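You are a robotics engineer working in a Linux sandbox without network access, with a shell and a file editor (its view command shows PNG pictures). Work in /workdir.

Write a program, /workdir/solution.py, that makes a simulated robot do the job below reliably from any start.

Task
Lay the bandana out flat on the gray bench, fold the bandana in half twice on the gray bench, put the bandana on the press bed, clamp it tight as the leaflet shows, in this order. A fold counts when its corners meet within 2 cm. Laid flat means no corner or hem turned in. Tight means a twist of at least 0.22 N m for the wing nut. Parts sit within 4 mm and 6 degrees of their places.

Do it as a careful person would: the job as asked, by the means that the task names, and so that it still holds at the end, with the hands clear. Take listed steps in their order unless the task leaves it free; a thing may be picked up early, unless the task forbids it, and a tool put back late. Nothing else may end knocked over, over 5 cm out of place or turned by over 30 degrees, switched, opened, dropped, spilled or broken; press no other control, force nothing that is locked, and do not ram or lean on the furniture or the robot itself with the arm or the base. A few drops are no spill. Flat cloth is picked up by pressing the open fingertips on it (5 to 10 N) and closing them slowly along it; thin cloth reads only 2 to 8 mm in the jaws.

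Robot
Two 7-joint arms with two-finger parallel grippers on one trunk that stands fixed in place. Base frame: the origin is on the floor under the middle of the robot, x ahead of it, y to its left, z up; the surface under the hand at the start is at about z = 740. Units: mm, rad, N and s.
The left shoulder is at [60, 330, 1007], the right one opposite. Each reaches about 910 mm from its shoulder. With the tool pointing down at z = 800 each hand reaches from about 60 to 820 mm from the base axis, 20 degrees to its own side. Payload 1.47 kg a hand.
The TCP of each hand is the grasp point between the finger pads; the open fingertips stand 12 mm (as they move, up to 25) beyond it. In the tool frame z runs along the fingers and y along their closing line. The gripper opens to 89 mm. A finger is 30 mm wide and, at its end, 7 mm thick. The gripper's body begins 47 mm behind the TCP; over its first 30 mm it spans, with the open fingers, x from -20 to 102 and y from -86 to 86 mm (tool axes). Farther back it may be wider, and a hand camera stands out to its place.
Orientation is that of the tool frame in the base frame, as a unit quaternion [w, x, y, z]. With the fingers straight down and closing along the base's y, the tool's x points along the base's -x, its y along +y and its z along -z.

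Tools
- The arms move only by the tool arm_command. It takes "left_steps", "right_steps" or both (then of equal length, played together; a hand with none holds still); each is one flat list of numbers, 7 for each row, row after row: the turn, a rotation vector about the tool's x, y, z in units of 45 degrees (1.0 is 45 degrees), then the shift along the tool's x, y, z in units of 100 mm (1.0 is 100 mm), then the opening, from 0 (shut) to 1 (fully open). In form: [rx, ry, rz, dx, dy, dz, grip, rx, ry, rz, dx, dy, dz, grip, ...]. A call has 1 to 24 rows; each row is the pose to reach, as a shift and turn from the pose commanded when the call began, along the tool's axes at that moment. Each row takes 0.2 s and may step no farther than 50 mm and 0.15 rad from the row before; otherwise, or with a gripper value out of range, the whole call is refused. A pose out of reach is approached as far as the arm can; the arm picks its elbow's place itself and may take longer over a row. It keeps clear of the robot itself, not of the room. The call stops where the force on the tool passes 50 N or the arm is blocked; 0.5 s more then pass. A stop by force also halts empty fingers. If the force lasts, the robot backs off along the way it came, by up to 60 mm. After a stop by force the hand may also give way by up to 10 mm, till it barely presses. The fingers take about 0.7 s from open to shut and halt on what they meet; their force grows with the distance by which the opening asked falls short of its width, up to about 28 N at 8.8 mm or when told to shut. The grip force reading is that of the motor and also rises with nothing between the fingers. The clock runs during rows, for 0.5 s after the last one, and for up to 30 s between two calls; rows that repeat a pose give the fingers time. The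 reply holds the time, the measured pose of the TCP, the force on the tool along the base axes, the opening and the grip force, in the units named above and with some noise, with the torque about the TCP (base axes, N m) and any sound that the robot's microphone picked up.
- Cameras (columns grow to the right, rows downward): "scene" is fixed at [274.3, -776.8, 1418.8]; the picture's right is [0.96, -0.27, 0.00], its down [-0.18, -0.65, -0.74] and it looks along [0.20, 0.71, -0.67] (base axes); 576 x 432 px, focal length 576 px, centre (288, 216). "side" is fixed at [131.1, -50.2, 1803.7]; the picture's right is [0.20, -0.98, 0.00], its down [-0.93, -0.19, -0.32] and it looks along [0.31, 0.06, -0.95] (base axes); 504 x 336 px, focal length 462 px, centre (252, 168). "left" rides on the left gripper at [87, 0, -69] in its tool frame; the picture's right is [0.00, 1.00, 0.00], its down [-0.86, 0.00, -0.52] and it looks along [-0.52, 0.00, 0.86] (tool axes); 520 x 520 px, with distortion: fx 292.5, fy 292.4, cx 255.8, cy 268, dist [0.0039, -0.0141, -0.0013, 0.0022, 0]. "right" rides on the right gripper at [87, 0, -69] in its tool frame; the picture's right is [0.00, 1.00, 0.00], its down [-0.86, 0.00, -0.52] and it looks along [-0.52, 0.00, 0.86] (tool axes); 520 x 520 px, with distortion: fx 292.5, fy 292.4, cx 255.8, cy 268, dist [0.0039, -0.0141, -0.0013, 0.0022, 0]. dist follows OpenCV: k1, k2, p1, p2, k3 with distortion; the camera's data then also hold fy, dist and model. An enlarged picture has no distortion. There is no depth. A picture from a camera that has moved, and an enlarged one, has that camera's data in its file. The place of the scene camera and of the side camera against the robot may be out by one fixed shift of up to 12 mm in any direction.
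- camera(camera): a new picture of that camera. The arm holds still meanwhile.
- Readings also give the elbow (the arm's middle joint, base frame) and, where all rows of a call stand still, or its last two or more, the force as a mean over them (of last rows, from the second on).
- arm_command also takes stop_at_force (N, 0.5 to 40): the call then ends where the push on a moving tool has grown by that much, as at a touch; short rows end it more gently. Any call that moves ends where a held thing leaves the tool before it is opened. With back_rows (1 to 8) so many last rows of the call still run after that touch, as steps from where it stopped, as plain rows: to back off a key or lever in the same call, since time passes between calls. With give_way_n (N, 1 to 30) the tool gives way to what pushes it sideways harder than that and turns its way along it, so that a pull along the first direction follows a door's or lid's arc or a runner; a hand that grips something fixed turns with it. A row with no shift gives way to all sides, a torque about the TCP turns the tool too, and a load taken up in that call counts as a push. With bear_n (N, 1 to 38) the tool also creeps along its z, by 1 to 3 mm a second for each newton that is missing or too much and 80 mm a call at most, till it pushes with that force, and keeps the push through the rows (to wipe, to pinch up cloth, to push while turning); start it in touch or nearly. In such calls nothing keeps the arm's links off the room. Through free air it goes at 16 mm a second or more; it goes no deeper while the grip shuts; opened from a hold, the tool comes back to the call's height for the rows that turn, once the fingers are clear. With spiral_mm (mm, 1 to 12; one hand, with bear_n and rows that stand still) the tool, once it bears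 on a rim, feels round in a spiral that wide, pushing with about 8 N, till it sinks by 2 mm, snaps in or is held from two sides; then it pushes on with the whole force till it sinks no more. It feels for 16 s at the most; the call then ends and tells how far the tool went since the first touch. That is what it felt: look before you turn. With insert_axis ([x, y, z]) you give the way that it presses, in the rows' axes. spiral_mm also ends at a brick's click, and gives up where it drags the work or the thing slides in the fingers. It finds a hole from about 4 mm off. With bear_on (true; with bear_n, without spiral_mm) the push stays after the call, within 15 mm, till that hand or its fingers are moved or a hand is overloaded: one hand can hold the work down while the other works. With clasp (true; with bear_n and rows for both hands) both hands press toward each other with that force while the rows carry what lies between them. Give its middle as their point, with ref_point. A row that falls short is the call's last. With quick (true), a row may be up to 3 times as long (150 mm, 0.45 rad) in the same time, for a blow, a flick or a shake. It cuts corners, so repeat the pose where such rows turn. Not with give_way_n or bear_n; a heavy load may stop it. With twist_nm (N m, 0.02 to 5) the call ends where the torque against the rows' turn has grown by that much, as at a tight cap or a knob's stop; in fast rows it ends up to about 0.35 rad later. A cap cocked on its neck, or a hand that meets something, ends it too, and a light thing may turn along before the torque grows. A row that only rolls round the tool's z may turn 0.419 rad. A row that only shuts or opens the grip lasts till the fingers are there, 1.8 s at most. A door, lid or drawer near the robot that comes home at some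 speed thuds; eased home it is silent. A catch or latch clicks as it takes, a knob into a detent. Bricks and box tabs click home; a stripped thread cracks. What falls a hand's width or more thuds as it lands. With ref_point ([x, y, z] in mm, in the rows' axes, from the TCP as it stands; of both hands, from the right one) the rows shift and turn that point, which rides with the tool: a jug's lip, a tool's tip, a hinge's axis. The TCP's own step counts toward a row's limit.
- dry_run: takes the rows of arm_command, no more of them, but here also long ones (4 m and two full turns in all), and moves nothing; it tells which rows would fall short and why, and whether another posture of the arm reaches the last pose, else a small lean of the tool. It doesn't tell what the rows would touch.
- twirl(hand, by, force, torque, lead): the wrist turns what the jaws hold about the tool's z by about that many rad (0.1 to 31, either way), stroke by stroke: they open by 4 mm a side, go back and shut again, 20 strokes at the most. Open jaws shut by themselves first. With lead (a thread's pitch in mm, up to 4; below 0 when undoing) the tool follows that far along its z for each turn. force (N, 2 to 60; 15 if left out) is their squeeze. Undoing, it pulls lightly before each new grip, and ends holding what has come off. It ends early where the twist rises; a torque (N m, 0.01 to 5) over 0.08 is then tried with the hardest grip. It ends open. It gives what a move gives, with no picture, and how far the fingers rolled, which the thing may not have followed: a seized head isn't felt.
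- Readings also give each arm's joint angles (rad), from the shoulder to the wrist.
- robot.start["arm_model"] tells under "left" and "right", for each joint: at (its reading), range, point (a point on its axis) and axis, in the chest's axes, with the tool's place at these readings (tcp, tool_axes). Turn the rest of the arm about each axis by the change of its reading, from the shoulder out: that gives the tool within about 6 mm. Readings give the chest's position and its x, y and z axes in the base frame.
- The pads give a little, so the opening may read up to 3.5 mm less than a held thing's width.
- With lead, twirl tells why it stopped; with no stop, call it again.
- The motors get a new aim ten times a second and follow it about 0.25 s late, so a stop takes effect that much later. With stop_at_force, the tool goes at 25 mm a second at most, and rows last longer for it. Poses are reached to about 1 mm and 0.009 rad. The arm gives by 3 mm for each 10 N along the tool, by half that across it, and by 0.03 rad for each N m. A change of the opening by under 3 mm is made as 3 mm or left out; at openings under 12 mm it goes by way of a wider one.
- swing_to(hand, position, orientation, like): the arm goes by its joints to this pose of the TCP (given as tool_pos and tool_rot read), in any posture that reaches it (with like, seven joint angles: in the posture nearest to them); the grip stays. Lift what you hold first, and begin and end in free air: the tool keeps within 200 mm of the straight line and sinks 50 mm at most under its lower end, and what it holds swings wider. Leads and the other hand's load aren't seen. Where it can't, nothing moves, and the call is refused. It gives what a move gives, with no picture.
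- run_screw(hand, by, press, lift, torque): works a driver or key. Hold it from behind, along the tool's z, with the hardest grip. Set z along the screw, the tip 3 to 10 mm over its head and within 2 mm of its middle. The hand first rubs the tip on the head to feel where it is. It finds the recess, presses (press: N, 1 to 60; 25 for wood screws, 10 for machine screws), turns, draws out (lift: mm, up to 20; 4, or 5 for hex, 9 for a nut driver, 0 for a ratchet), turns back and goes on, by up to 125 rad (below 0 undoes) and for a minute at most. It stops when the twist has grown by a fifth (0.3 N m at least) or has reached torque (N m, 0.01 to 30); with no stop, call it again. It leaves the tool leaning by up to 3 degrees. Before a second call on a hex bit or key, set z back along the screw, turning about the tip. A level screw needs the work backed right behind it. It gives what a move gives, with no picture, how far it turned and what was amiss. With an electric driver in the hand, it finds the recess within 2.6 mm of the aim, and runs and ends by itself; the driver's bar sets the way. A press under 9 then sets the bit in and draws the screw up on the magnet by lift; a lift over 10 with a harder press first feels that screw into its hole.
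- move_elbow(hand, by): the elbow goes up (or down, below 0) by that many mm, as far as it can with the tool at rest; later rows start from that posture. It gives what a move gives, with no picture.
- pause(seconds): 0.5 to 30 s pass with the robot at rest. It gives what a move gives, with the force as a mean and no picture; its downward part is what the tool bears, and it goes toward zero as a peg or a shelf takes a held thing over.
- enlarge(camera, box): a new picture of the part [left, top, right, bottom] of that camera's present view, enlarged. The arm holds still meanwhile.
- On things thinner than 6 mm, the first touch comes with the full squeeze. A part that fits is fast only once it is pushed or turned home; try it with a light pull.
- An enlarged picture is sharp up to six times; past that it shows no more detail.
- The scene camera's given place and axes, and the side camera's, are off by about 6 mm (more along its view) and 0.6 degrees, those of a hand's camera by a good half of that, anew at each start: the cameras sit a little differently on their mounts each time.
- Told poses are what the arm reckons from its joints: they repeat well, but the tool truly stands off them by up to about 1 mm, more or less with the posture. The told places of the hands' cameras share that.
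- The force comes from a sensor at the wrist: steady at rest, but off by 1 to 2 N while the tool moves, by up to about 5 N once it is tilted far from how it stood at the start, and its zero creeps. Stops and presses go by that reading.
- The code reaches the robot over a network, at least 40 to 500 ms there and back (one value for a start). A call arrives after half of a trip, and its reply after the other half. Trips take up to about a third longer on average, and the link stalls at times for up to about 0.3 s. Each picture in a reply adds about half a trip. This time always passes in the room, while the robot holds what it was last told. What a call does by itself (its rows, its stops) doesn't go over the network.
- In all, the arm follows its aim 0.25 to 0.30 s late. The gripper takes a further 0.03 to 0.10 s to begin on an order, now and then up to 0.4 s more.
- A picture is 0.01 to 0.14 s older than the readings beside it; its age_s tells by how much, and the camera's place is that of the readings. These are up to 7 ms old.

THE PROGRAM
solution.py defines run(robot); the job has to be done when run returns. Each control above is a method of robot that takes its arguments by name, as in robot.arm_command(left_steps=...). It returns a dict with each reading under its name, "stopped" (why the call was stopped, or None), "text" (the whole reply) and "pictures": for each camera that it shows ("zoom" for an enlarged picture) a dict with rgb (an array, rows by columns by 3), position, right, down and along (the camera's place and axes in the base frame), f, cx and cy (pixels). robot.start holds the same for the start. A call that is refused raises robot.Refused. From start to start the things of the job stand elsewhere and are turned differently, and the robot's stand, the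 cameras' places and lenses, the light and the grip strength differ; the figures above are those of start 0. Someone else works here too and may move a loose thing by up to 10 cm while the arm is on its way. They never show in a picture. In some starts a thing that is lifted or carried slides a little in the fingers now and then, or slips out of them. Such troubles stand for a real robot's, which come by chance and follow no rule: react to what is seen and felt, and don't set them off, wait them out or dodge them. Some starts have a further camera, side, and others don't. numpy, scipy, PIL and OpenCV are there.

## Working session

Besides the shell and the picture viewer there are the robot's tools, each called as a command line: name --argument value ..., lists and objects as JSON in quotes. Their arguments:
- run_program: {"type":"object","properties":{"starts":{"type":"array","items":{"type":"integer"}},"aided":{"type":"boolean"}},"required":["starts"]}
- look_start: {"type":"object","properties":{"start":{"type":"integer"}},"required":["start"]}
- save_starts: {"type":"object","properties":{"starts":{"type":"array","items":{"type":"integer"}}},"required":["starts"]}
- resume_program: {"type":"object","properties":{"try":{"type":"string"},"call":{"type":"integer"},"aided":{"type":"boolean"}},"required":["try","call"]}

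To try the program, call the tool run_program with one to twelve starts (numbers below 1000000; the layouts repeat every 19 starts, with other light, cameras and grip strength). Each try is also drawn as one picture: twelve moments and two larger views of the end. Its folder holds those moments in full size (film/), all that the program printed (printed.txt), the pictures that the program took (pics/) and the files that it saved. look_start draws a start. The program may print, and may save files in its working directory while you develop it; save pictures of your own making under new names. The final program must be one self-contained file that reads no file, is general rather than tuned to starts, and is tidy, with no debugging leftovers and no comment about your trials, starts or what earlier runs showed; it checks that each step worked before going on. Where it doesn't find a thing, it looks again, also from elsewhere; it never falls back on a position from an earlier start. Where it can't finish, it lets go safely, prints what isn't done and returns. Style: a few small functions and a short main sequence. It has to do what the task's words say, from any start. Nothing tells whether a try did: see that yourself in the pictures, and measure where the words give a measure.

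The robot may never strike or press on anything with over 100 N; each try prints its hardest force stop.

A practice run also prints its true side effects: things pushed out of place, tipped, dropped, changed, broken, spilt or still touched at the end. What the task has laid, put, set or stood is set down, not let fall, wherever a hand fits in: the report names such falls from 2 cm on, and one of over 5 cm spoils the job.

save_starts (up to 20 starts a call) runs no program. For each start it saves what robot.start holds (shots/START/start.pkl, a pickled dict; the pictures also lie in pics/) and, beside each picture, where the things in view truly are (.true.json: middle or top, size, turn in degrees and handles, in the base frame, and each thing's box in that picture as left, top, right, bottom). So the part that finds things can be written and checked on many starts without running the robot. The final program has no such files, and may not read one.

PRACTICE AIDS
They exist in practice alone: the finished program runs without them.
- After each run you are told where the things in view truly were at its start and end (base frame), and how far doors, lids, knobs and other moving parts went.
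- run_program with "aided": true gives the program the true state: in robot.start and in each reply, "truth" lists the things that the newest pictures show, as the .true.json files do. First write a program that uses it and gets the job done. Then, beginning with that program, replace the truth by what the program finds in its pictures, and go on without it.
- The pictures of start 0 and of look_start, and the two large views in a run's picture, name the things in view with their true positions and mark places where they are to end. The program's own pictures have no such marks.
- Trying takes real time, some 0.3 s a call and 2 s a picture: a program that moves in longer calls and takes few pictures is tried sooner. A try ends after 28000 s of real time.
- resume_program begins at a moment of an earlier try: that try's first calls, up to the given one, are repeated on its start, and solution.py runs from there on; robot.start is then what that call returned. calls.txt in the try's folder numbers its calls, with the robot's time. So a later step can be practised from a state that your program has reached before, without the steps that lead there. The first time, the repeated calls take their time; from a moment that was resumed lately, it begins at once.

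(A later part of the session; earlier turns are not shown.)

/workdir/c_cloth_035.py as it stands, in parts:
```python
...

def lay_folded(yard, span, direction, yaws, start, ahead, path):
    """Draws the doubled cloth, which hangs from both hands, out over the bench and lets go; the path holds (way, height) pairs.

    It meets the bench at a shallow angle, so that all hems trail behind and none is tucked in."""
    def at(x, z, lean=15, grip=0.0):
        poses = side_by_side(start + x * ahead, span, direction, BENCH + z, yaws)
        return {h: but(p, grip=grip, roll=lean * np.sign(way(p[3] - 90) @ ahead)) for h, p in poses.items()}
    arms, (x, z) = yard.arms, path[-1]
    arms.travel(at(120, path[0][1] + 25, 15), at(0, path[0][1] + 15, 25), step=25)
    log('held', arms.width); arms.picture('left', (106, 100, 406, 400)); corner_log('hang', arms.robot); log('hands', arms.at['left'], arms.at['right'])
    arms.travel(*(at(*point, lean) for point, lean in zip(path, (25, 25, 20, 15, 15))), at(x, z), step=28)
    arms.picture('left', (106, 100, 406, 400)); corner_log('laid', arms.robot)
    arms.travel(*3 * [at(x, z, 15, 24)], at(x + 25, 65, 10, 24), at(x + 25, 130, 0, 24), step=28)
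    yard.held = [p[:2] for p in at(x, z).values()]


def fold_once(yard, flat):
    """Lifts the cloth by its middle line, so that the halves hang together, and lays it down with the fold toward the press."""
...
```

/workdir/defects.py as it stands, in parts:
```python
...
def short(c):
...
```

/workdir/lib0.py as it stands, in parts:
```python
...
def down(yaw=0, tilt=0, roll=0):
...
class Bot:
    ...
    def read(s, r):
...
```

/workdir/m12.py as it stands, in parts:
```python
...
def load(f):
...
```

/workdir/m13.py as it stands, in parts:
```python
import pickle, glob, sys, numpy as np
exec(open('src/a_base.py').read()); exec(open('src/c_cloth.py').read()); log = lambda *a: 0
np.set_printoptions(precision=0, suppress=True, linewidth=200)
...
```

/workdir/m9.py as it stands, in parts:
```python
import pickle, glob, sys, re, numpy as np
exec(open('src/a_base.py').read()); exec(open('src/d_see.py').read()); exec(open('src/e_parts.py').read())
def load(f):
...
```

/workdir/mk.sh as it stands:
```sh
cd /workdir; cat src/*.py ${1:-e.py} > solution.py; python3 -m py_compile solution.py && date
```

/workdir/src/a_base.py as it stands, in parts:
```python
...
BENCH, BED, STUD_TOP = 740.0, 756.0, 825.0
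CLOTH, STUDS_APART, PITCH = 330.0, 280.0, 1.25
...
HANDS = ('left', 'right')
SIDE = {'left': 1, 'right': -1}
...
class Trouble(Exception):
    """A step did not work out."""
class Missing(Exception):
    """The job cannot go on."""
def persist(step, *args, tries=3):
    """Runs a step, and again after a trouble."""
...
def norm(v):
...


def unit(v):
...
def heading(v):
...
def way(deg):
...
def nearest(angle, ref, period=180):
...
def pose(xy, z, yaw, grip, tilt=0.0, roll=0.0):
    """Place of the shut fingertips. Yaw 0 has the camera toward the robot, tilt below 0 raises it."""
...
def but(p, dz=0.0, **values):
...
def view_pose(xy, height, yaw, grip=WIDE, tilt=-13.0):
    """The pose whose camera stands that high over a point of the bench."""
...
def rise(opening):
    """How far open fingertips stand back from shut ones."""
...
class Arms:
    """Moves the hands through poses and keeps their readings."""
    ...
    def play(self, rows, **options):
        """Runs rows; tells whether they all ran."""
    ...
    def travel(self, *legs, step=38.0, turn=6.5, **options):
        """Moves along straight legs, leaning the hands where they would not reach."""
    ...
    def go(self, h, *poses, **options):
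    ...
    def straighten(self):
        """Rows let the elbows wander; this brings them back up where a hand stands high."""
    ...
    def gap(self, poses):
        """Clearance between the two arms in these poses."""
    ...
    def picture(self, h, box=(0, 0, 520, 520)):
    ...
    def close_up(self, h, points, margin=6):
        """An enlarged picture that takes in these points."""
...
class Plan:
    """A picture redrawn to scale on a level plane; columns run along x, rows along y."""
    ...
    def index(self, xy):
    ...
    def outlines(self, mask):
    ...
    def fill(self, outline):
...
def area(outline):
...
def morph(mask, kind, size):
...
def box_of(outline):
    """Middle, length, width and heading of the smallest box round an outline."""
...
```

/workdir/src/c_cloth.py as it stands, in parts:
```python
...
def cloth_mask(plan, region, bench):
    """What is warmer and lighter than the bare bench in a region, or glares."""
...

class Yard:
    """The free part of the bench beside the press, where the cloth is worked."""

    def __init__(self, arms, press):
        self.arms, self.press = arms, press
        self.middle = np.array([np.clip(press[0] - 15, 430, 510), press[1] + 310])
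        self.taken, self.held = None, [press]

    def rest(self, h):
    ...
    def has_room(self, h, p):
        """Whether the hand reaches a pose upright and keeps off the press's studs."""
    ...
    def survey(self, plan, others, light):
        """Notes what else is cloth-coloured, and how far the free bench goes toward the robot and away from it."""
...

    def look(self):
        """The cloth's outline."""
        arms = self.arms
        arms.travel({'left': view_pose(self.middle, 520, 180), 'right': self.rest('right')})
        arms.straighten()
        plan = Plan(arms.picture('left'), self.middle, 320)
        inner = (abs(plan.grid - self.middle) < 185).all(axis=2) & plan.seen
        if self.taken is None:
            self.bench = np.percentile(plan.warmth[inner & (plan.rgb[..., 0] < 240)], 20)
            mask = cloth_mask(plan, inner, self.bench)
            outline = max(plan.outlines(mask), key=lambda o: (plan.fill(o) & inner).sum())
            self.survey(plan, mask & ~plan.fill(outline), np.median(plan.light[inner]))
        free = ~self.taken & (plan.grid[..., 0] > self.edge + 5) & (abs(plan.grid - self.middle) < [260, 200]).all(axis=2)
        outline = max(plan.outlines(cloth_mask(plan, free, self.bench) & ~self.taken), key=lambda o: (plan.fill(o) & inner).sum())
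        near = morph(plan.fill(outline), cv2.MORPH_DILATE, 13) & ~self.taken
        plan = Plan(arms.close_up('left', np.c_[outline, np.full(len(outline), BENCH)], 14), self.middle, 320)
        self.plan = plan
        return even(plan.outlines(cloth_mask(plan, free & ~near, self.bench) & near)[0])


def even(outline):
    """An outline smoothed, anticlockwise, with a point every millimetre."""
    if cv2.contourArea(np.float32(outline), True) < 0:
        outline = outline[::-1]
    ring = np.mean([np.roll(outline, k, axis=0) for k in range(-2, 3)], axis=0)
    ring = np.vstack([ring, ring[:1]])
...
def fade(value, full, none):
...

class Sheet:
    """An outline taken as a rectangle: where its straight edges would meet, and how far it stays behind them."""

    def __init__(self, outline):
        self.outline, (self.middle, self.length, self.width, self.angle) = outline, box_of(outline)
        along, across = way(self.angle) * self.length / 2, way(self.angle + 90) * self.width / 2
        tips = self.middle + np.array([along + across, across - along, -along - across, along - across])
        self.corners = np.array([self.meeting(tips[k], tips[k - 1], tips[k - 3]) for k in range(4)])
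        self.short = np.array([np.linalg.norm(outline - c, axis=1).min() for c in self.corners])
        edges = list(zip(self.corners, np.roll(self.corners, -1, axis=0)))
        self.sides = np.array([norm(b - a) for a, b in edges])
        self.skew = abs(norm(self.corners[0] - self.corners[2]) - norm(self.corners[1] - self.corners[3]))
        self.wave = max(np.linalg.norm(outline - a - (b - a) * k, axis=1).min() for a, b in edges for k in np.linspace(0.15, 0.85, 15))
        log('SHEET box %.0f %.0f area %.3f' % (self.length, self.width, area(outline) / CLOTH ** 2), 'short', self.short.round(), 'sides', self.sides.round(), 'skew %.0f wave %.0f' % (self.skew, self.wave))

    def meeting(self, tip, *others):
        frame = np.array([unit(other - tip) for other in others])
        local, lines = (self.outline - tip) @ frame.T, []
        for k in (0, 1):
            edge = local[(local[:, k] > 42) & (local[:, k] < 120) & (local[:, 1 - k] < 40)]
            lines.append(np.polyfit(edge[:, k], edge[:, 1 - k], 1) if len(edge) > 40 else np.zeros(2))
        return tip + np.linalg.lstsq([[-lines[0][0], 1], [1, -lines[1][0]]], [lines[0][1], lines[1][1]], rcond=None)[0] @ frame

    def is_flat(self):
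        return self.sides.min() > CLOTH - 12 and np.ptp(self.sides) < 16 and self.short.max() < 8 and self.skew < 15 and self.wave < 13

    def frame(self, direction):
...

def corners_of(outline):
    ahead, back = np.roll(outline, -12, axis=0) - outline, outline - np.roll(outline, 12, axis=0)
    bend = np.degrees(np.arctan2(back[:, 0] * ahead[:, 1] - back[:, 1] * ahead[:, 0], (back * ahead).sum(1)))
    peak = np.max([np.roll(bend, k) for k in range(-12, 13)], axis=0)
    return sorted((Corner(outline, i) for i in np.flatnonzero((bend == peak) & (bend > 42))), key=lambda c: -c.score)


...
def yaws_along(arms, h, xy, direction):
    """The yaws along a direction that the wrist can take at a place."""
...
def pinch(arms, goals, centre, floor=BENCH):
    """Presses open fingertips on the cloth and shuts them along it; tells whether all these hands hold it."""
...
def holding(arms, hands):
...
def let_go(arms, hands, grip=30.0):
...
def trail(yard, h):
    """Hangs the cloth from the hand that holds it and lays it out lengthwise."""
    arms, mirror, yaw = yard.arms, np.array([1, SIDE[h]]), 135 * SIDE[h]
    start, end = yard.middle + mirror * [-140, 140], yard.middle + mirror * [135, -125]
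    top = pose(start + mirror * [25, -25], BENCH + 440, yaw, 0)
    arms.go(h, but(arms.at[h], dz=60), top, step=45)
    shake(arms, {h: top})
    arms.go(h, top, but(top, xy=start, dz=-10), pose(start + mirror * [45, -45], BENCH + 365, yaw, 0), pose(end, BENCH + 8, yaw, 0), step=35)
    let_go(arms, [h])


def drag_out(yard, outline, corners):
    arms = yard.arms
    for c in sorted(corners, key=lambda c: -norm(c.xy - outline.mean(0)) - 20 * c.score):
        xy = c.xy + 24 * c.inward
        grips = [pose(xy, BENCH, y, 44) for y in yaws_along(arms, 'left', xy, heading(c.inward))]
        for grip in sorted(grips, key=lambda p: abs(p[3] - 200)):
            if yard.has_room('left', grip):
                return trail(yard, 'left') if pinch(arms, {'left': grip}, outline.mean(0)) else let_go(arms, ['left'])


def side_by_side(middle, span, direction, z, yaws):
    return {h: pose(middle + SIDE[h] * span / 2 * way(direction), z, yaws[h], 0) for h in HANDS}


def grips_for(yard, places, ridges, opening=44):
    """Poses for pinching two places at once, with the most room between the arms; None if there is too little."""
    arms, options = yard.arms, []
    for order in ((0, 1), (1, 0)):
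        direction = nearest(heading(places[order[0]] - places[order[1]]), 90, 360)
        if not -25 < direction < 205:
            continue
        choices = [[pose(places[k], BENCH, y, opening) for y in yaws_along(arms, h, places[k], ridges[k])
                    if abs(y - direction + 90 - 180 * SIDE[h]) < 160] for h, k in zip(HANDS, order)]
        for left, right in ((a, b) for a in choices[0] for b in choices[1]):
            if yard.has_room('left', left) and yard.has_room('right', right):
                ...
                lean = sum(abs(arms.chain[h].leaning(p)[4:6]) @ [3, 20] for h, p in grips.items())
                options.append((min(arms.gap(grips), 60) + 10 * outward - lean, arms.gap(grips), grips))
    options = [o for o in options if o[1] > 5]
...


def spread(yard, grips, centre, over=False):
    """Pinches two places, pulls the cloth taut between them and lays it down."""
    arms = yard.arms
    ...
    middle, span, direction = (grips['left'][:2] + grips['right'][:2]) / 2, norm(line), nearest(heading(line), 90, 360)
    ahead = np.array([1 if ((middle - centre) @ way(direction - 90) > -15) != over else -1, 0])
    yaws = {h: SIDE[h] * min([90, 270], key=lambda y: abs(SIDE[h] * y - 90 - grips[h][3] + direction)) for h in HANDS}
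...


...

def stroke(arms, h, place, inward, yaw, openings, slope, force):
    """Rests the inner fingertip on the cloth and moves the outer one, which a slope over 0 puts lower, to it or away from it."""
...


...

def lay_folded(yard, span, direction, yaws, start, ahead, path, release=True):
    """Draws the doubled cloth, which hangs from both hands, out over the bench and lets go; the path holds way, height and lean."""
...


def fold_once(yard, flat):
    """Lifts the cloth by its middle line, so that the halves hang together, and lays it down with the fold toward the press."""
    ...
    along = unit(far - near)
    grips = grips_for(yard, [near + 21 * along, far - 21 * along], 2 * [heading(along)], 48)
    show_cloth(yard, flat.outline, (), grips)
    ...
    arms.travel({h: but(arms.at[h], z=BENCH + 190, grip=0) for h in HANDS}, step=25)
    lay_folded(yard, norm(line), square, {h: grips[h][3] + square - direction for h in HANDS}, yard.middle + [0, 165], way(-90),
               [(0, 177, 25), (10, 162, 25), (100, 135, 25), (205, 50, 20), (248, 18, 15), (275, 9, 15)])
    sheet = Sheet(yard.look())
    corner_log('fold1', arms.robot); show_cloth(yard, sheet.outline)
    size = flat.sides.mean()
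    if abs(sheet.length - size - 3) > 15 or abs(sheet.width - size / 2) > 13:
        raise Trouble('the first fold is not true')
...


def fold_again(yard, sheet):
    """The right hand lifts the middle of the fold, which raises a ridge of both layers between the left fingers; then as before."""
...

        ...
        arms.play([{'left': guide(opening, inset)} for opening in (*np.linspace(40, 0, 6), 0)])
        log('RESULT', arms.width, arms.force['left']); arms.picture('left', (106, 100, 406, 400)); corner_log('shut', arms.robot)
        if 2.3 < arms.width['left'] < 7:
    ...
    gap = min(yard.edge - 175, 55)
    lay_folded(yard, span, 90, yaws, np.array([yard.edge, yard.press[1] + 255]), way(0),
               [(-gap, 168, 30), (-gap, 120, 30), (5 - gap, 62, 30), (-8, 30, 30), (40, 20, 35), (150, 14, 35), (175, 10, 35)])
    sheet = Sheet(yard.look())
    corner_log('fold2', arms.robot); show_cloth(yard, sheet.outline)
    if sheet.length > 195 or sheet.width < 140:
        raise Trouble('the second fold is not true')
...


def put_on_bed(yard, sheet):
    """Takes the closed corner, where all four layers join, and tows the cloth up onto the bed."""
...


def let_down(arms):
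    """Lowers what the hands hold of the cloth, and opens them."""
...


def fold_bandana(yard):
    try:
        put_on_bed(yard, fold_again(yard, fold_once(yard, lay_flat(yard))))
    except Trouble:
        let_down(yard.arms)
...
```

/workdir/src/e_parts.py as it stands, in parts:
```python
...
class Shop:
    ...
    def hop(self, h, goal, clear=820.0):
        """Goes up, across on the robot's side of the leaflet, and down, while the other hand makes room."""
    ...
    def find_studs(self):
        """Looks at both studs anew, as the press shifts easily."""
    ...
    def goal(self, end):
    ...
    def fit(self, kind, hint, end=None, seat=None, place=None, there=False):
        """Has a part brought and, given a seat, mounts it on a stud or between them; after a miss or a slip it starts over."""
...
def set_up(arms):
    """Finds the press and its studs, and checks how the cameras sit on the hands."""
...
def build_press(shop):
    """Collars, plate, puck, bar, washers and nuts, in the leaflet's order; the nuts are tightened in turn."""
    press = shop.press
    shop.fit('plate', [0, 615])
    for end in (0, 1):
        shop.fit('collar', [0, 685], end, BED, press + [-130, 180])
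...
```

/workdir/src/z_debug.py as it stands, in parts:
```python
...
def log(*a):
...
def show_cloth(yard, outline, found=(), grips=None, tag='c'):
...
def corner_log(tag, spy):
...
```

View /workdir/v/a.png

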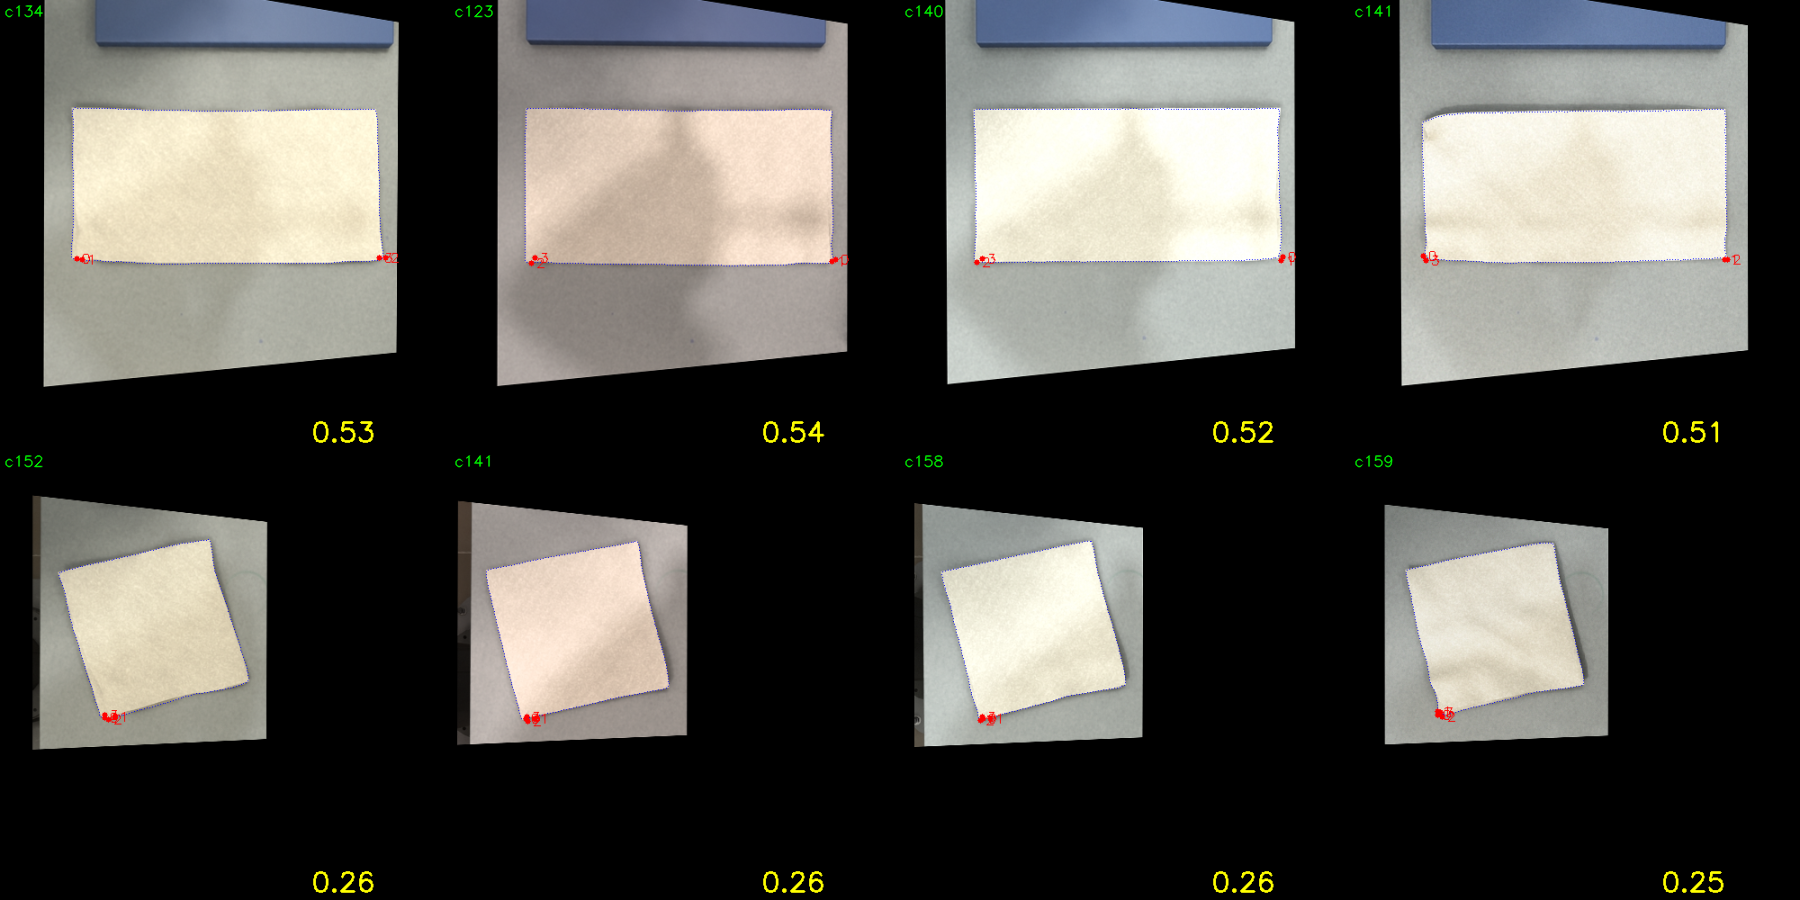

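```bash
cd /workdir && cat > patch.py <<'E'
def patch(p):
    class P:
        s=open(p).read()
        def rep(self,a,b):
            assert self.s.count(a)==1,(a,self.s.count(a)); self.s=self.s.replace(a,b)
        def between(self,a,b,new):
            i=self.s.index(a); j=self.s.index(b,i) if b else len(self.s); self.s=self.s[:i]+new+self.s[j:]
        def save(self): open(p,'w').write(self.s)
    return P()
E
python3 - <<'E'
from patch import patch
f=patch('src/c_cloth.py')
f.rep("""        self.plan = plan
        return even(plan.outlines(cloth_mask(plan, free & ~near, self.bench) & near)[0])
""","""        self.plan = plan  # DEBUG
        return Sheet(plan.outlines(cloth_mask(plan, free & ~near, self.bench) & near)[0])

    def look_at_bed(self):
        middle = self.press + [-20, 100]
        self.arms.go('right', view_pose(middle, 450, -180))
        plan = Plan(self.arms.picture('right', (40, 0, 480, 440)), middle, 250, BED + 3)
        x, y = np.moveaxis(plan.grid - self.press, 2, 0)
        bench = plan.seen & (abs(x) < 170) & (y > 150)
        self.plan = plan  # DEBUG
        return Sheet(plan.outlines(cloth_mask(plan, bench, np.percentile(plan.warmth[bench], 20)) & (x > -212) & (x < 175))[0])

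    def floor(self, xy):
        return BED if xy[1] < self.press[1] + 120 else BENCH
""")
f.rep('''        """The cloth's outline."""\n''','''        """The cloth as the left camera sees it from above."""\n''')
f.between("class Sheet:","    def meeting(",'''class Sheet:
    """An outline taken as a rectangle: where its straight edges would meet, and how far it stays behind them."""

    def __init__(self, outline):
        self.outline = outline = even(outline)
        self.middle, self.length, self.width, self.angle = box_of(outline)
        self.share = area(outline) / CLOTH ** 2
        along, across = way(self.angle) * self.length / 2, way(self.angle + 90) * self.width / 2
        box = self.middle + np.array([along + across, across - along, -along - across, along - across])
        self.corners = np.array([self.meeting(box[k], box[k - 1], box[k - 3]) for k in range(4)])
        self.tips = np.array([outline[np.linalg.norm(outline - c, axis=1).argmin()] for c in self.corners])
        self.short, self.flaws = np.linalg.norm(self.tips - self.corners, axis=1), square_misfit(self.tips)
        edges = list(zip(self.corners, np.roll(self.corners, -1, axis=0)))
        self.sides = np.array([norm(b - a) for a, b in edges])
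        self.wave = max(np.linalg.norm(outline - a - (b - a) * k, axis=1).min() for a, b in edges for k in np.linspace(0.15, 0.85, 15))
        log('SHEET box %.0f %.0f area %.3f' % (self.length, self.width, self.share), 'short', self.short.round(), 'sides', self.sides.round(), 'flaws', self.flaws.round(), 'wave %.0f' % self.wave)

''')
f.rep("""        return self.sides.min() > CLOTH - 12 and np.ptp(self.sides) < 16 and self.short.max() < 8 and self.skew < 15 and self.wave < 13
""","""        return self.sides.min() > CLOTH - 12 and self.short.max() < 8 and self.flaws.max() < 13 and self.wave < 13

    def is_quarter(self, size, slack):
        return self.length < size / 2 + slack and self.width > size / 2 - slack / 2 and self.short.max() < 6 + slack

    def flaw_at(self, xy):
        return self.flaws[np.linalg.norm(self.tips - xy, axis=1).argmin()] if self.share > 0.85 else 0.0

    def loose(self, held):
        \"\"\"The two corners farthest from where the hands last held the cloth.\"\"\"
        return sorted(range(4), key=lambda k: -min(norm(self.tips[k] - xy) for xy in held))[:2]
""")
f.rep("def corners_of(outline):",'''def square_misfit(tips):
    """How far each of four points is from the corner of a full square that is fitted to the best three."""
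    seen, model, fits = tips @ [1, 1j], (CLOTH + 3) / np.sqrt(2) * 1j ** np.arange(4), []
    for keep in ~np.eye(4, dtype=bool):
        a, b = model - model[keep].mean(), seen - seen[keep].mean()
        misfit = abs(a * np.exp(1j * np.angle(np.vdot(a[keep], b[keep]))) - b)
        fits.append((misfit[keep].sum(), misfit))
    return min(fits, key=lambda fit: fit[0])[1]


def corners_of(outline):''')
f.between("def drag_out(","def side_by_side(",'''def drag_out(yard, sheet):
    """Draws a heap out by a point that sticks out of it."""
    arms = yard.arms
    for c in sorted(corners_of(sheet.outline), key=lambda c: -norm(c.xy - sheet.middle) - 20 * c.score):
        xy = c.xy + 24 * c.inward
        grips = [pose(xy, BENCH, y, 44) for y in yaws_along(arms, 'left', xy, heading(c.inward))]
        for grip in sorted(grips, key=lambda p: abs(p[3] - 200)):
            if yard.has_room('left', grip):
                return trail(yard, 'left') if pinch(arms, {'left': grip}, sheet.middle) else let_go(arms, ['left'])
    gather(yard, 'left', sheet)


def gather(yard, h, sheet):
    """Takes the cloth by its middle, wherever it lies, and brings it to the free bench."""
    xy = sheet.outline.mean(0)
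    if pinch(yard.arms, {h: pose(xy, BENCH, 90 * SIDE[h], 60)}, xy + [1, 0], yard.floor(xy)):
        return trail(yard, h)
    let_go(yard.arms, [h])


''')
f.rep("arms.go(h, but(arms.at[h], dz=60), top, step=45)","arms.go(h, but(arms.at[h], dz=60 if yard.floor(arms.at[h]) == BENCH else 330), top, step=45)")
f.rep("def grips_for(yard, places, ridges, opening=44):","""def leads_away(places, centre):
    \"\"\"Whether cloth held at a left and a right place keeps its face up when it is drawn away from the robot.\"\"\"
    return (np.mean(places, axis=0) - centre) @ way(heading(places[0] - places[1]) - 90) > -15


def grips_for(yard, places, ridges, centre, opening=44):""")
f.rep("options.append((min(arms.gap(grips), 60) + 10 * outward - lean, arms.gap(grips), grips))","gap = arms.gap(grips)\n                options.append((min(gap, 60) + 10 * outward - lean + 30 * leads_away([left[:2], right[:2]], centre), gap, grips))")
f.rep("ahead = np.array([1 if ((middle - centre) @ way(direction - 90) > -15) != over else -1, 0])","ahead = np.array([1 if leads_away([grips[h][:2] for h in HANDS], centre) != over else -1, 0])")
f.rep('''"""Pinches two places, pulls the cloth taut between them and lays it down."""''','''"""Pinches two places, pulls the cloth taut between them and lays it down, on its other face if it is to go over."""''')
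f.between("def stroke(","def lay_folded(",'''def stroke(yard, h, place, inward, yaw, openings, slope, force):
    """Rests the inner fingertip on the cloth and moves the outer one, which a slope over 0 puts lower, to it or away from it."""
    def at(opening, z):
        z -= rise(opening) + opening / 2 * np.sin(np.radians(slope))
        return pose(place - inward * max(opening, 8) / 2, z, yaw, opening, 0, slope * np.sign(inward @ way(yaw + 90)))
    arms, floor = yard.arms, yard.floor(place)
    if arms.at[h][2] > BED + 40:
        arms.go(h, at(openings[0], floor + 110), at(openings[0], floor + 22))
    arms.go(h, at(openings[0], floor - 6), step=2.5, stop_at_force=3)
    z = arms.at[h][2] - at(openings[0], 0)[2]
    arms.play([{h: at(opening, z)} for opening in (openings[0], *openings, openings[-1])], bear_n=force)
    log('STROKE', h, 'touch %.1f' % z, arms.at[h], arms.width[h], arms.force[h])


def plough(yard, sheet, k):
    """Turns out a corner that is curled onto the cloth: one finger holds the cloth behind the flap, the other sweeps it over."""
    arms, depth = yard.arms, np.clip(2 * sheet.short[k] + 22, 55, 75)
    inward = unit(sum(unit(sheet.corners[k - s] - sheet.corners[k]) for s in (1, 3)))
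    place = sheet.corners[k] + depth * inward
    for h in sorted(HANDS, key=lambda h: -SIDE[h] * (place[1] - yard.middle[1])):
        for yaw in sorted(yaws_along(arms, h, place, heading(inward) + 90), key=lambda y: abs(y - 180 * SIDE[h])):
            if yard.has_room(h, pose(place - 20 * inward, BENCH, yaw, 0)):
                other = HANDS[h == 'left']
                arms.travel({other: yard.rest(other)})
                stroke(yard, h, place, inward, yaw, np.linspace(0, 84, 12), -0.5, 4)
                return arms.go(h, but(arms.at[h], dz=130))
    log('NO ROOM TO PLOUGH')


def pairs_of(sheet, held):
    """Pairs of corners to lift the cloth by, each with how much the edge between them looks like a hem; the best first."""
    outline, corners, found = sheet.outline, corners_of(sheet.outline), []
    for a, b in ((a, b) for a in corners for b in corners if norm(a.xy - b.xy) > 215):
        length, along = norm(b.xy - a.xy), unit(b.xy - a.xy)
        edge = outline[np.arange(a.index, a.index + (b.index - a.index) % len(outline)) % len(outline)]
        bulge = np.percentile(abs((edge - a.xy) @ [along[1], -along[0]]), 85)
        hem = fade(bulge, 3, 40) * fade(length, CLOTH + 12, CLOTH + 60) * (1 - 0.6 * fade(length, CLOTH - 80, CLOTH - 15))
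        score = hem * (0.6 + a.score + b.score) + 0.2 * fade(abs(length - CLOTH), 30, 150) * (0.5 + a.score + b.score) + 0.1 * abs(along[1])
        score *= 0.25 + fade(max(sheet.flaw_at(c.xy) for c in (a, b)), 8, 24)
        apart = [min(norm(c.xy - xy) for xy in held) for c in (a, b)]
        found.append((score * (0.4 if max(apart) < 55 else 1.5 if min(apart) > 200 and sheet.share > 0.8 else 1), hem, a, b))
    return [pair[1:] for pair in sorted(found, key=lambda f: -f[0])]


def best_grips(yard, sheet, margin=28):
    """Poses for pinching the best pair of corners that is in reach, that far from their hem."""
    for hem, a, b in pairs_of(sheet, yard.held):
        along, places, ridges = unit(b.xy - a.xy), [], []
        for c, s in ((a, 1), (b, -1)):
            square = hem > 0.2 and c.angle > 70
            places.append(c.xy + (17 * s * along + margin * way(heading(along) + 90) if square else 24 * c.inward))
            ridges.append(heading(along if square or c.angle > 100 else c.inward))
        grips = grips_for(yard, places, ridges, sheet.outline.mean(0))
        if grips:
            return grips


def turn_over(yard, sheet):
    """A corner that stays curled under can be reached only from the other face; the cloth is left with a wide flap."""
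    grips = best_grips(yard, sheet, 100)
    show_cloth(yard, sheet.outline, (), grips)
    if grips:
        spread(yard, grips, sheet.outline.mean(0), over=True)
        sheet = yard.look()
        corner_log('over', yard.arms.robot); show_cloth(yard, sheet.outline)
        for k in sheet.loose(yard.held) * (sheet.share > 0.55):
            plough(yard, sheet, k)


def lay_flat(yard):
    """Spreads the cloth by ever better corners till its outline is a full square, and mends a corner that stays turned in."""
    shares, strikes = [], 0
    for _ in range(40):
        sheet = yard.look()
        corner_log('look', yard.arms.robot); log('FLAT', sheet.is_flat())
        if sheet.is_flat():
            return sheet
        shares.append(sheet.share)
        worst = sheet.flaws.argmax()
        strikes = strikes + 1 if sheet.share > 0.85 and sheet.flaws[worst] > 13 and worst in sheet.loose(yard.held) else 0
        stuck = len(shares) > 3 and max(shares[-3:]) < min(max(shares[:-3]) + 0.02, 0.7)
        grips = best_grips(yard, sheet) if sheet.share > 0.24 and not stuck else None
        yard.how = 'S%d' % strikes; show_cloth(yard, sheet.outline, corners_of(sheet.outline), grips)
        if strikes == 1 and 8 < sheet.short[worst] < 30:
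            plough(yard, sheet, worst)
        elif strikes % 3 == 0 < strikes:
            turn_over(yard, sheet)
        elif grips:
            spread(yard, grips, sheet.outline.mean(0))
        else:
            shares = []
            drag_out(yard, sheet)
    raise Trouble('the bandana does not lie flat')


''')
f.between("def lay_folded(","def fold_once(",'''def lay_folded(yard, span, direction, yaws, start, ahead, path):
    """Draws the doubled cloth, which hangs from both hands, out over the bench and lets go; the path holds way, height and lean."""
    def at(x, z, lean, grip=0.0):
        poses = side_by_side(start + x * ahead, span, direction, BENCH + z, yaws)
        return {h: but(p, grip=grip, roll=lean * np.sign(way(p[3] - 90) @ ahead)) for h, p in poses.items()}
    arms, (x, z, lean) = yard.arms, path[-1]
    arms.travel(at(120, path[0][1] + 10, 15), at(*path[0]), step=25)
    log('held', arms.width)
    if len(holding(arms, HANDS)) < 2:
        raise Trouble('the bandana slipped out of a hand')
    arms.travel(*(at(*point) for point in path[1:]), at(*path[-1]), step=26)
    arms.travel(*3 * [at(x, z, lean, 24)], at(x + 25, 65, lean - 5, 24), at(x + 25, 130, 0, 24), step=28)
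    yard.held = [p[:2] for p in at(x, z, 0).values()]
    return yard.look()


''')
f.rep("2 * [heading(along)], 48)","2 * [heading(along)], flat.middle, 48)")
f.rep("""    lay_folded(yard, norm(line), square, {h: grips[h][3] + square - direction for h in HANDS}, yard.middle + [0, 165], way(-90),
               [(0, 177""","""    sheet = lay_folded(yard, norm(line), square, {h: grips[h][3] + square - direction for h in HANDS}, yard.middle + [0, 165], way(-90),
                       [(0, 177""")
f.rep("""    sheet = Sheet(yard.look())
    corner_log('fold1'""","""    corner_log('fold1'""")
f.rep("if abs(sheet.length - size - 3) > 15 or abs(sheet.width - size / 2) > 13:","if abs(sheet.length - size - 5) > 9.5 or abs(sheet.width - size / 2 - 4) > 6:")
f.rep("def fold_again(yard, sheet):","def fold_again(yard, sheet, size):")
f.rep("""    lay_folded(yard, span, 90, yaws, np.array([yard.edge, yard.press[1] + 255]), way(0),
               [(-gap""","""    sheet = lay_folded(yard, span, 90, yaws, np.array([yard.edge, yard.press[1] + 255]), way(0),
                       [(-gap""")
f.rep("""    sheet = Sheet(yard.look())
    corner_log('fold2'""","""    corner_log('fold2'""")
f.rep("if sheet.length > 195 or sheet.width < 140:","if not sheet.is_quarter(size, 13.5):")
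f.rep("; arms.picture('left', (106, 100, 406, 400)); corner_log('shut', arms.robot)","")
f.between("def put_on_bed(","def let_down(",'''def tow(yard, sheet):
    """Takes the closed corner, where all four layers join, and tows the cloth to the middle of the bed."""
    arms, inward = yard.arms, way(nearest(sheet.angle + 45, 120, 90))
    nose = sheet.middle + inward * ((sheet.outline - sheet.middle) @ inward).min()
    bearing, end = heading(inward), yard.press + [42, -79]
    stroke(yard, 'right', nose + 34 * inward, inward, bearing - 270, np.linspace(42, 0, 12), 8, 5)
    arms.go('right', but(arms.at['right'], dz=14, roll=0, grip=0), step=5)
    log('BITE', arms.width['right'])
    if holding(arms, ['right']):
        start = arms.at['right'][:2]
        back = heading(start - end + 20 * inward)
        arms.go('right', *(pose(start + (end - start) * k, BED + 14, back + (bearing - back) * np.exp(-3 * k) - 270, 0)
                           for k in np.linspace(0.05, 1, 14)), step=24)
        stroke(yard, 'right', end, way(back), arms.at['right'][3], np.linspace(arms.width['right'], 46, 9), 4, 3)
    arms.go('right', but(arms.at['right'], z=BED + 110))


def put_on_bed(yard, sheet, size):
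    yard.arms.travel({'left': yard.rest('left')})
    for _ in range(5):
        tow(yard, sheet)
        sheet = yard.look_at_bed()
        corner_log('bed', yard.arms.robot); show_cloth(yard, sheet.outline); log('OFFSET', sheet.middle - yard.press, sheet.angle)
        if not sheet.is_quarter(size, 22):
            break
        if norm(sheet.middle - yard.press) < 22:
            return
        if yard.floor(sheet.middle) == BENCH and sheet.outline[:, 1].min() > yard.press[1] + 125:
            sheet = yard.look()
            yard.arms.travel({'left': yard.rest('left')})
    gather(yard, 'right', sheet)
    raise Trouble('the bandana did not come onto the bed in shape')


''')
f.rep("        put_on_bed(yard, fold_again(yard, fold_once(yard, lay_flat(yard))))\n","""        flat = lay_flat(yard)
        size = flat.sides.mean()
        put_on_bed(yard, fold_again(yard, fold_once(yard, flat), size), size)
""")
f.save()
E
sed -n '/^def let_down/,$p' src/c_cloth.py
```

```text
def let_down(arms):
    """Lowers what the hands hold of the cloth, and opens them."""
    low = {h: but(arms.at[h], z=BENCH + 40) for h in holding(arms, HANDS) if arms.at[h][6] == 0 and arms.at[h][2] > BENCH + 40}
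    if low:
        arms.travel(low, stop_at_force=8)
    let_go(arms, HANDS)


def fold_bandana(yard):
    try:
        flat = lay_flat(yard)
        size = flat.sides.mean()
        put_on_bed(yard, fold_again(yard, fold_once(yard, flat), size), size)
    except Trouble:
        let_down(yard.arms)
        raise
```

```bash
cd /workdir && python3 - <<'E'
from patch import patch
f=patch('src/c_cloth.py')
f.rep("""        if yard.floor(sheet.middle) == BENCH and sheet.outline[:, 1].min() > yard.press[1] + 125:
            sheet = yard.look()
            yard.arms.travel({'left': yard.rest('left')})
""","")
f.between("def let_down(","def fold_bandana(",'''def let_down(yard):
    """Lowers what the hands hold of the cloth onto the bench, and opens them."""
    arms = yard.arms
    high = [h for h in holding(arms, HANDS) if arms.at[h][6] == 0 and arms.at[h][2] > BENCH + 40]
    if high:
        shift = [max(0, yard.edge + 250 - max(p[0] for p in arms.at.values())), 0]
        moved = {h: but(p, xy=p[:2] + shift, roll=0) for h, p in arms.at.items()}
        arms.travel(moved)
        arms.travel({h: but(moved[h], z=BENCH + 15) for h in high}, stop_at_force=8)
    let_go(arms, HANDS)


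''')
f.rep("let_down(yard.arms)","let_down(yard)")
f.between("    def look(self):","    def look_at_bed(",'''    def look(self):
        """The cloth as the left camera sees it from above; failing that, from farther left or right."""
        for aside in (0, -120, 120):
            self.arms.travel({'left': view_pose(self.middle + [0, aside], 520, 180), 'right': self.rest('right')})
            self.arms.straighten()
            try:
                return self.outline(Plan(self.arms.picture('left'), self.middle, 320))
            except Trouble as trouble:
                reason = trouble
        raise Missing(reason)

    def outline(self, plan):
        inner = (abs(plan.grid - self.middle) < 185).all(axis=2) & plan.seen
        if self.taken is None:
            self.bench = np.percentile(plan.warmth[inner & (plan.rgb[..., 0] < 240)], 20)
            mask = cloth_mask(plan, inner, self.bench)
            self.survey(plan, mask & ~plan.fill(patch_of(plan, mask, inner)), np.median(plan.light[inner]))
        free = ~self.taken & (plan.grid[..., 0] > self.edge + 5) & (abs(plan.grid - self.middle) < [260, 200]).all(axis=2)
        rough = patch_of(plan, cloth_mask(plan, free, self.bench) & ~self.taken, inner)
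        near = morph(plan.fill(rough), cv2.MORPH_DILATE, 13) & ~self.taken
        plan = Plan(self.arms.close_up('left', np.c_[rough, np.full(len(rough), BENCH)], 14), self.middle, 320)
        self.plan = plan  # DEBUG
        return Sheet(patch_of(plan, cloth_mask(plan, free & ~near, self.bench) & near, inner))

''')
f.rep("Sheet(plan.outlines(cloth_mask(plan, bench, np.percentile(plan.warmth[bench], 20)) & (x > -212) & (x < 175))[0])","Sheet(patch_of(plan, cloth_mask(plan, bench, np.percentile(plan.warmth[bench], 20)) & (x > -212) & (x < 175), y < 340))")
f.rep("class Yard:",'''def patch_of(plan, mask, region):
    """The outline of the large patch that has most of itself in a region."""
    large = [o for o in plan.outlines(mask) if area(o) > 4000 and (plan.fill(o) & region).any()]
    if not large:
        raise Trouble('the bandana is not to be seen')
    return max(large, key=lambda o: (plan.fill(o) & region).sum())


class Yard:''')
f.save()
f=patch('src/e_parts.py')
f.rep("    press = shop.press\n    shop.fit('plate', [0, 615])","    press = shop.press\n    shop.find_studs()\n    shop.fit('plate', [0, 615])")
f.save()
E
cat > e.py <<'E'
CAP = 7000
def job(robot):
    arms = Arms(robot)
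    shop = set_up(arms)
    persist(fold_bandana, Yard(arms, shop.goal(None)), tries=6)
    log('CLOTH DONE')
    build_press(shop)
    shop.hop('right', shop.rest('right'), 880)
    log('ALL DONE')
E
./mk.sh; cat > t3.py <<'E'
import glob,pickle,numpy as np
src=''.join(open('src/'+f).read() for f in ('a_base.py','c_cloth.py'))
log=lambda *a:None
exec(src)
rows=[]
for f in sorted(glob.glob('runs/03[5-9]_*/c*.pkl')):
    o,t=pickle.load(open(f,'rb'))
    if area(o)<0.85*330**2 or not t: continue
    s=Sheet(o); c=np.array(t[0]['own_corners'])[:,:2]; c=np.array([c[np.linalg.norm(c-p,axis=1).argmin()] for p in s.tips])
    rows.append((int(square_misfit(c).max()),s.is_flat()))
print(sorted(r[0] for r in rows if r[1])); print(sorted(r[0] for r in rows if not r[1])[:20])
E
python3 t3.py; cat t2.py | head -30; python3 -m pyflakes solution.py 2>/dev/null | head
```

```text
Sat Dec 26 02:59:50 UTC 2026
[3, 4, 5, 5, 5, 5, 6, 6, 6, 6, 7, 7, 7, 7, 7, 8, 8, 9, 9, 10, 10, 10, 10, 11, 12, 12]
[7, 7, 9, 9, 10, 12, 12, 12, 12, 12, 13, 13, 13, 15, 16, 16, 16, 17, 17, 18]
exec(open('solution.py').read())
from fake import Fake
log=lambda *a:None
def at(start,ahead,span,direction,yaws,x,z,lean=25):
    poses = side_by_side(start + x * ahead, span, direction, BENCH + z, yaws)
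    return {h: but(p, roll=lean * np.sign(way(p[3] - 90) @ ahead)) for h, p in poses.items()}
for i,press in [(0,(433,-335)),(5,(433,-185)),(2,(483,-185)),(14,(483,-335)),(8,(533,-135)),(11,(533,-285)),(12,(533,-185))]:
    arms=Arms(Fake(i)); yard=Yard(arms,np.array(press,float)); out=[]; edge=press[0]-225; gap=min(edge-175,55)
    def rep(ps): return (round(arms.gap(ps)), [int(abs(arms.chain[h].leaning(p)-p)[4:6].max()) for h,p in ps.items()], [round(arms.chain[h].posture(arms.chain[h].leaning(p))[6],1) for h,p in ps.items()])
    print(press,[rep(at(np.array([edge,press[1]+255]),way(0),150,90,{'left':270,'right':-270},*q)) for q in [(120,178,15),(-gap, 168, 30), (-gap + 5, 62, 30), (-8, 30, 30), (180, 10, 35),(310,10,15)]])
```

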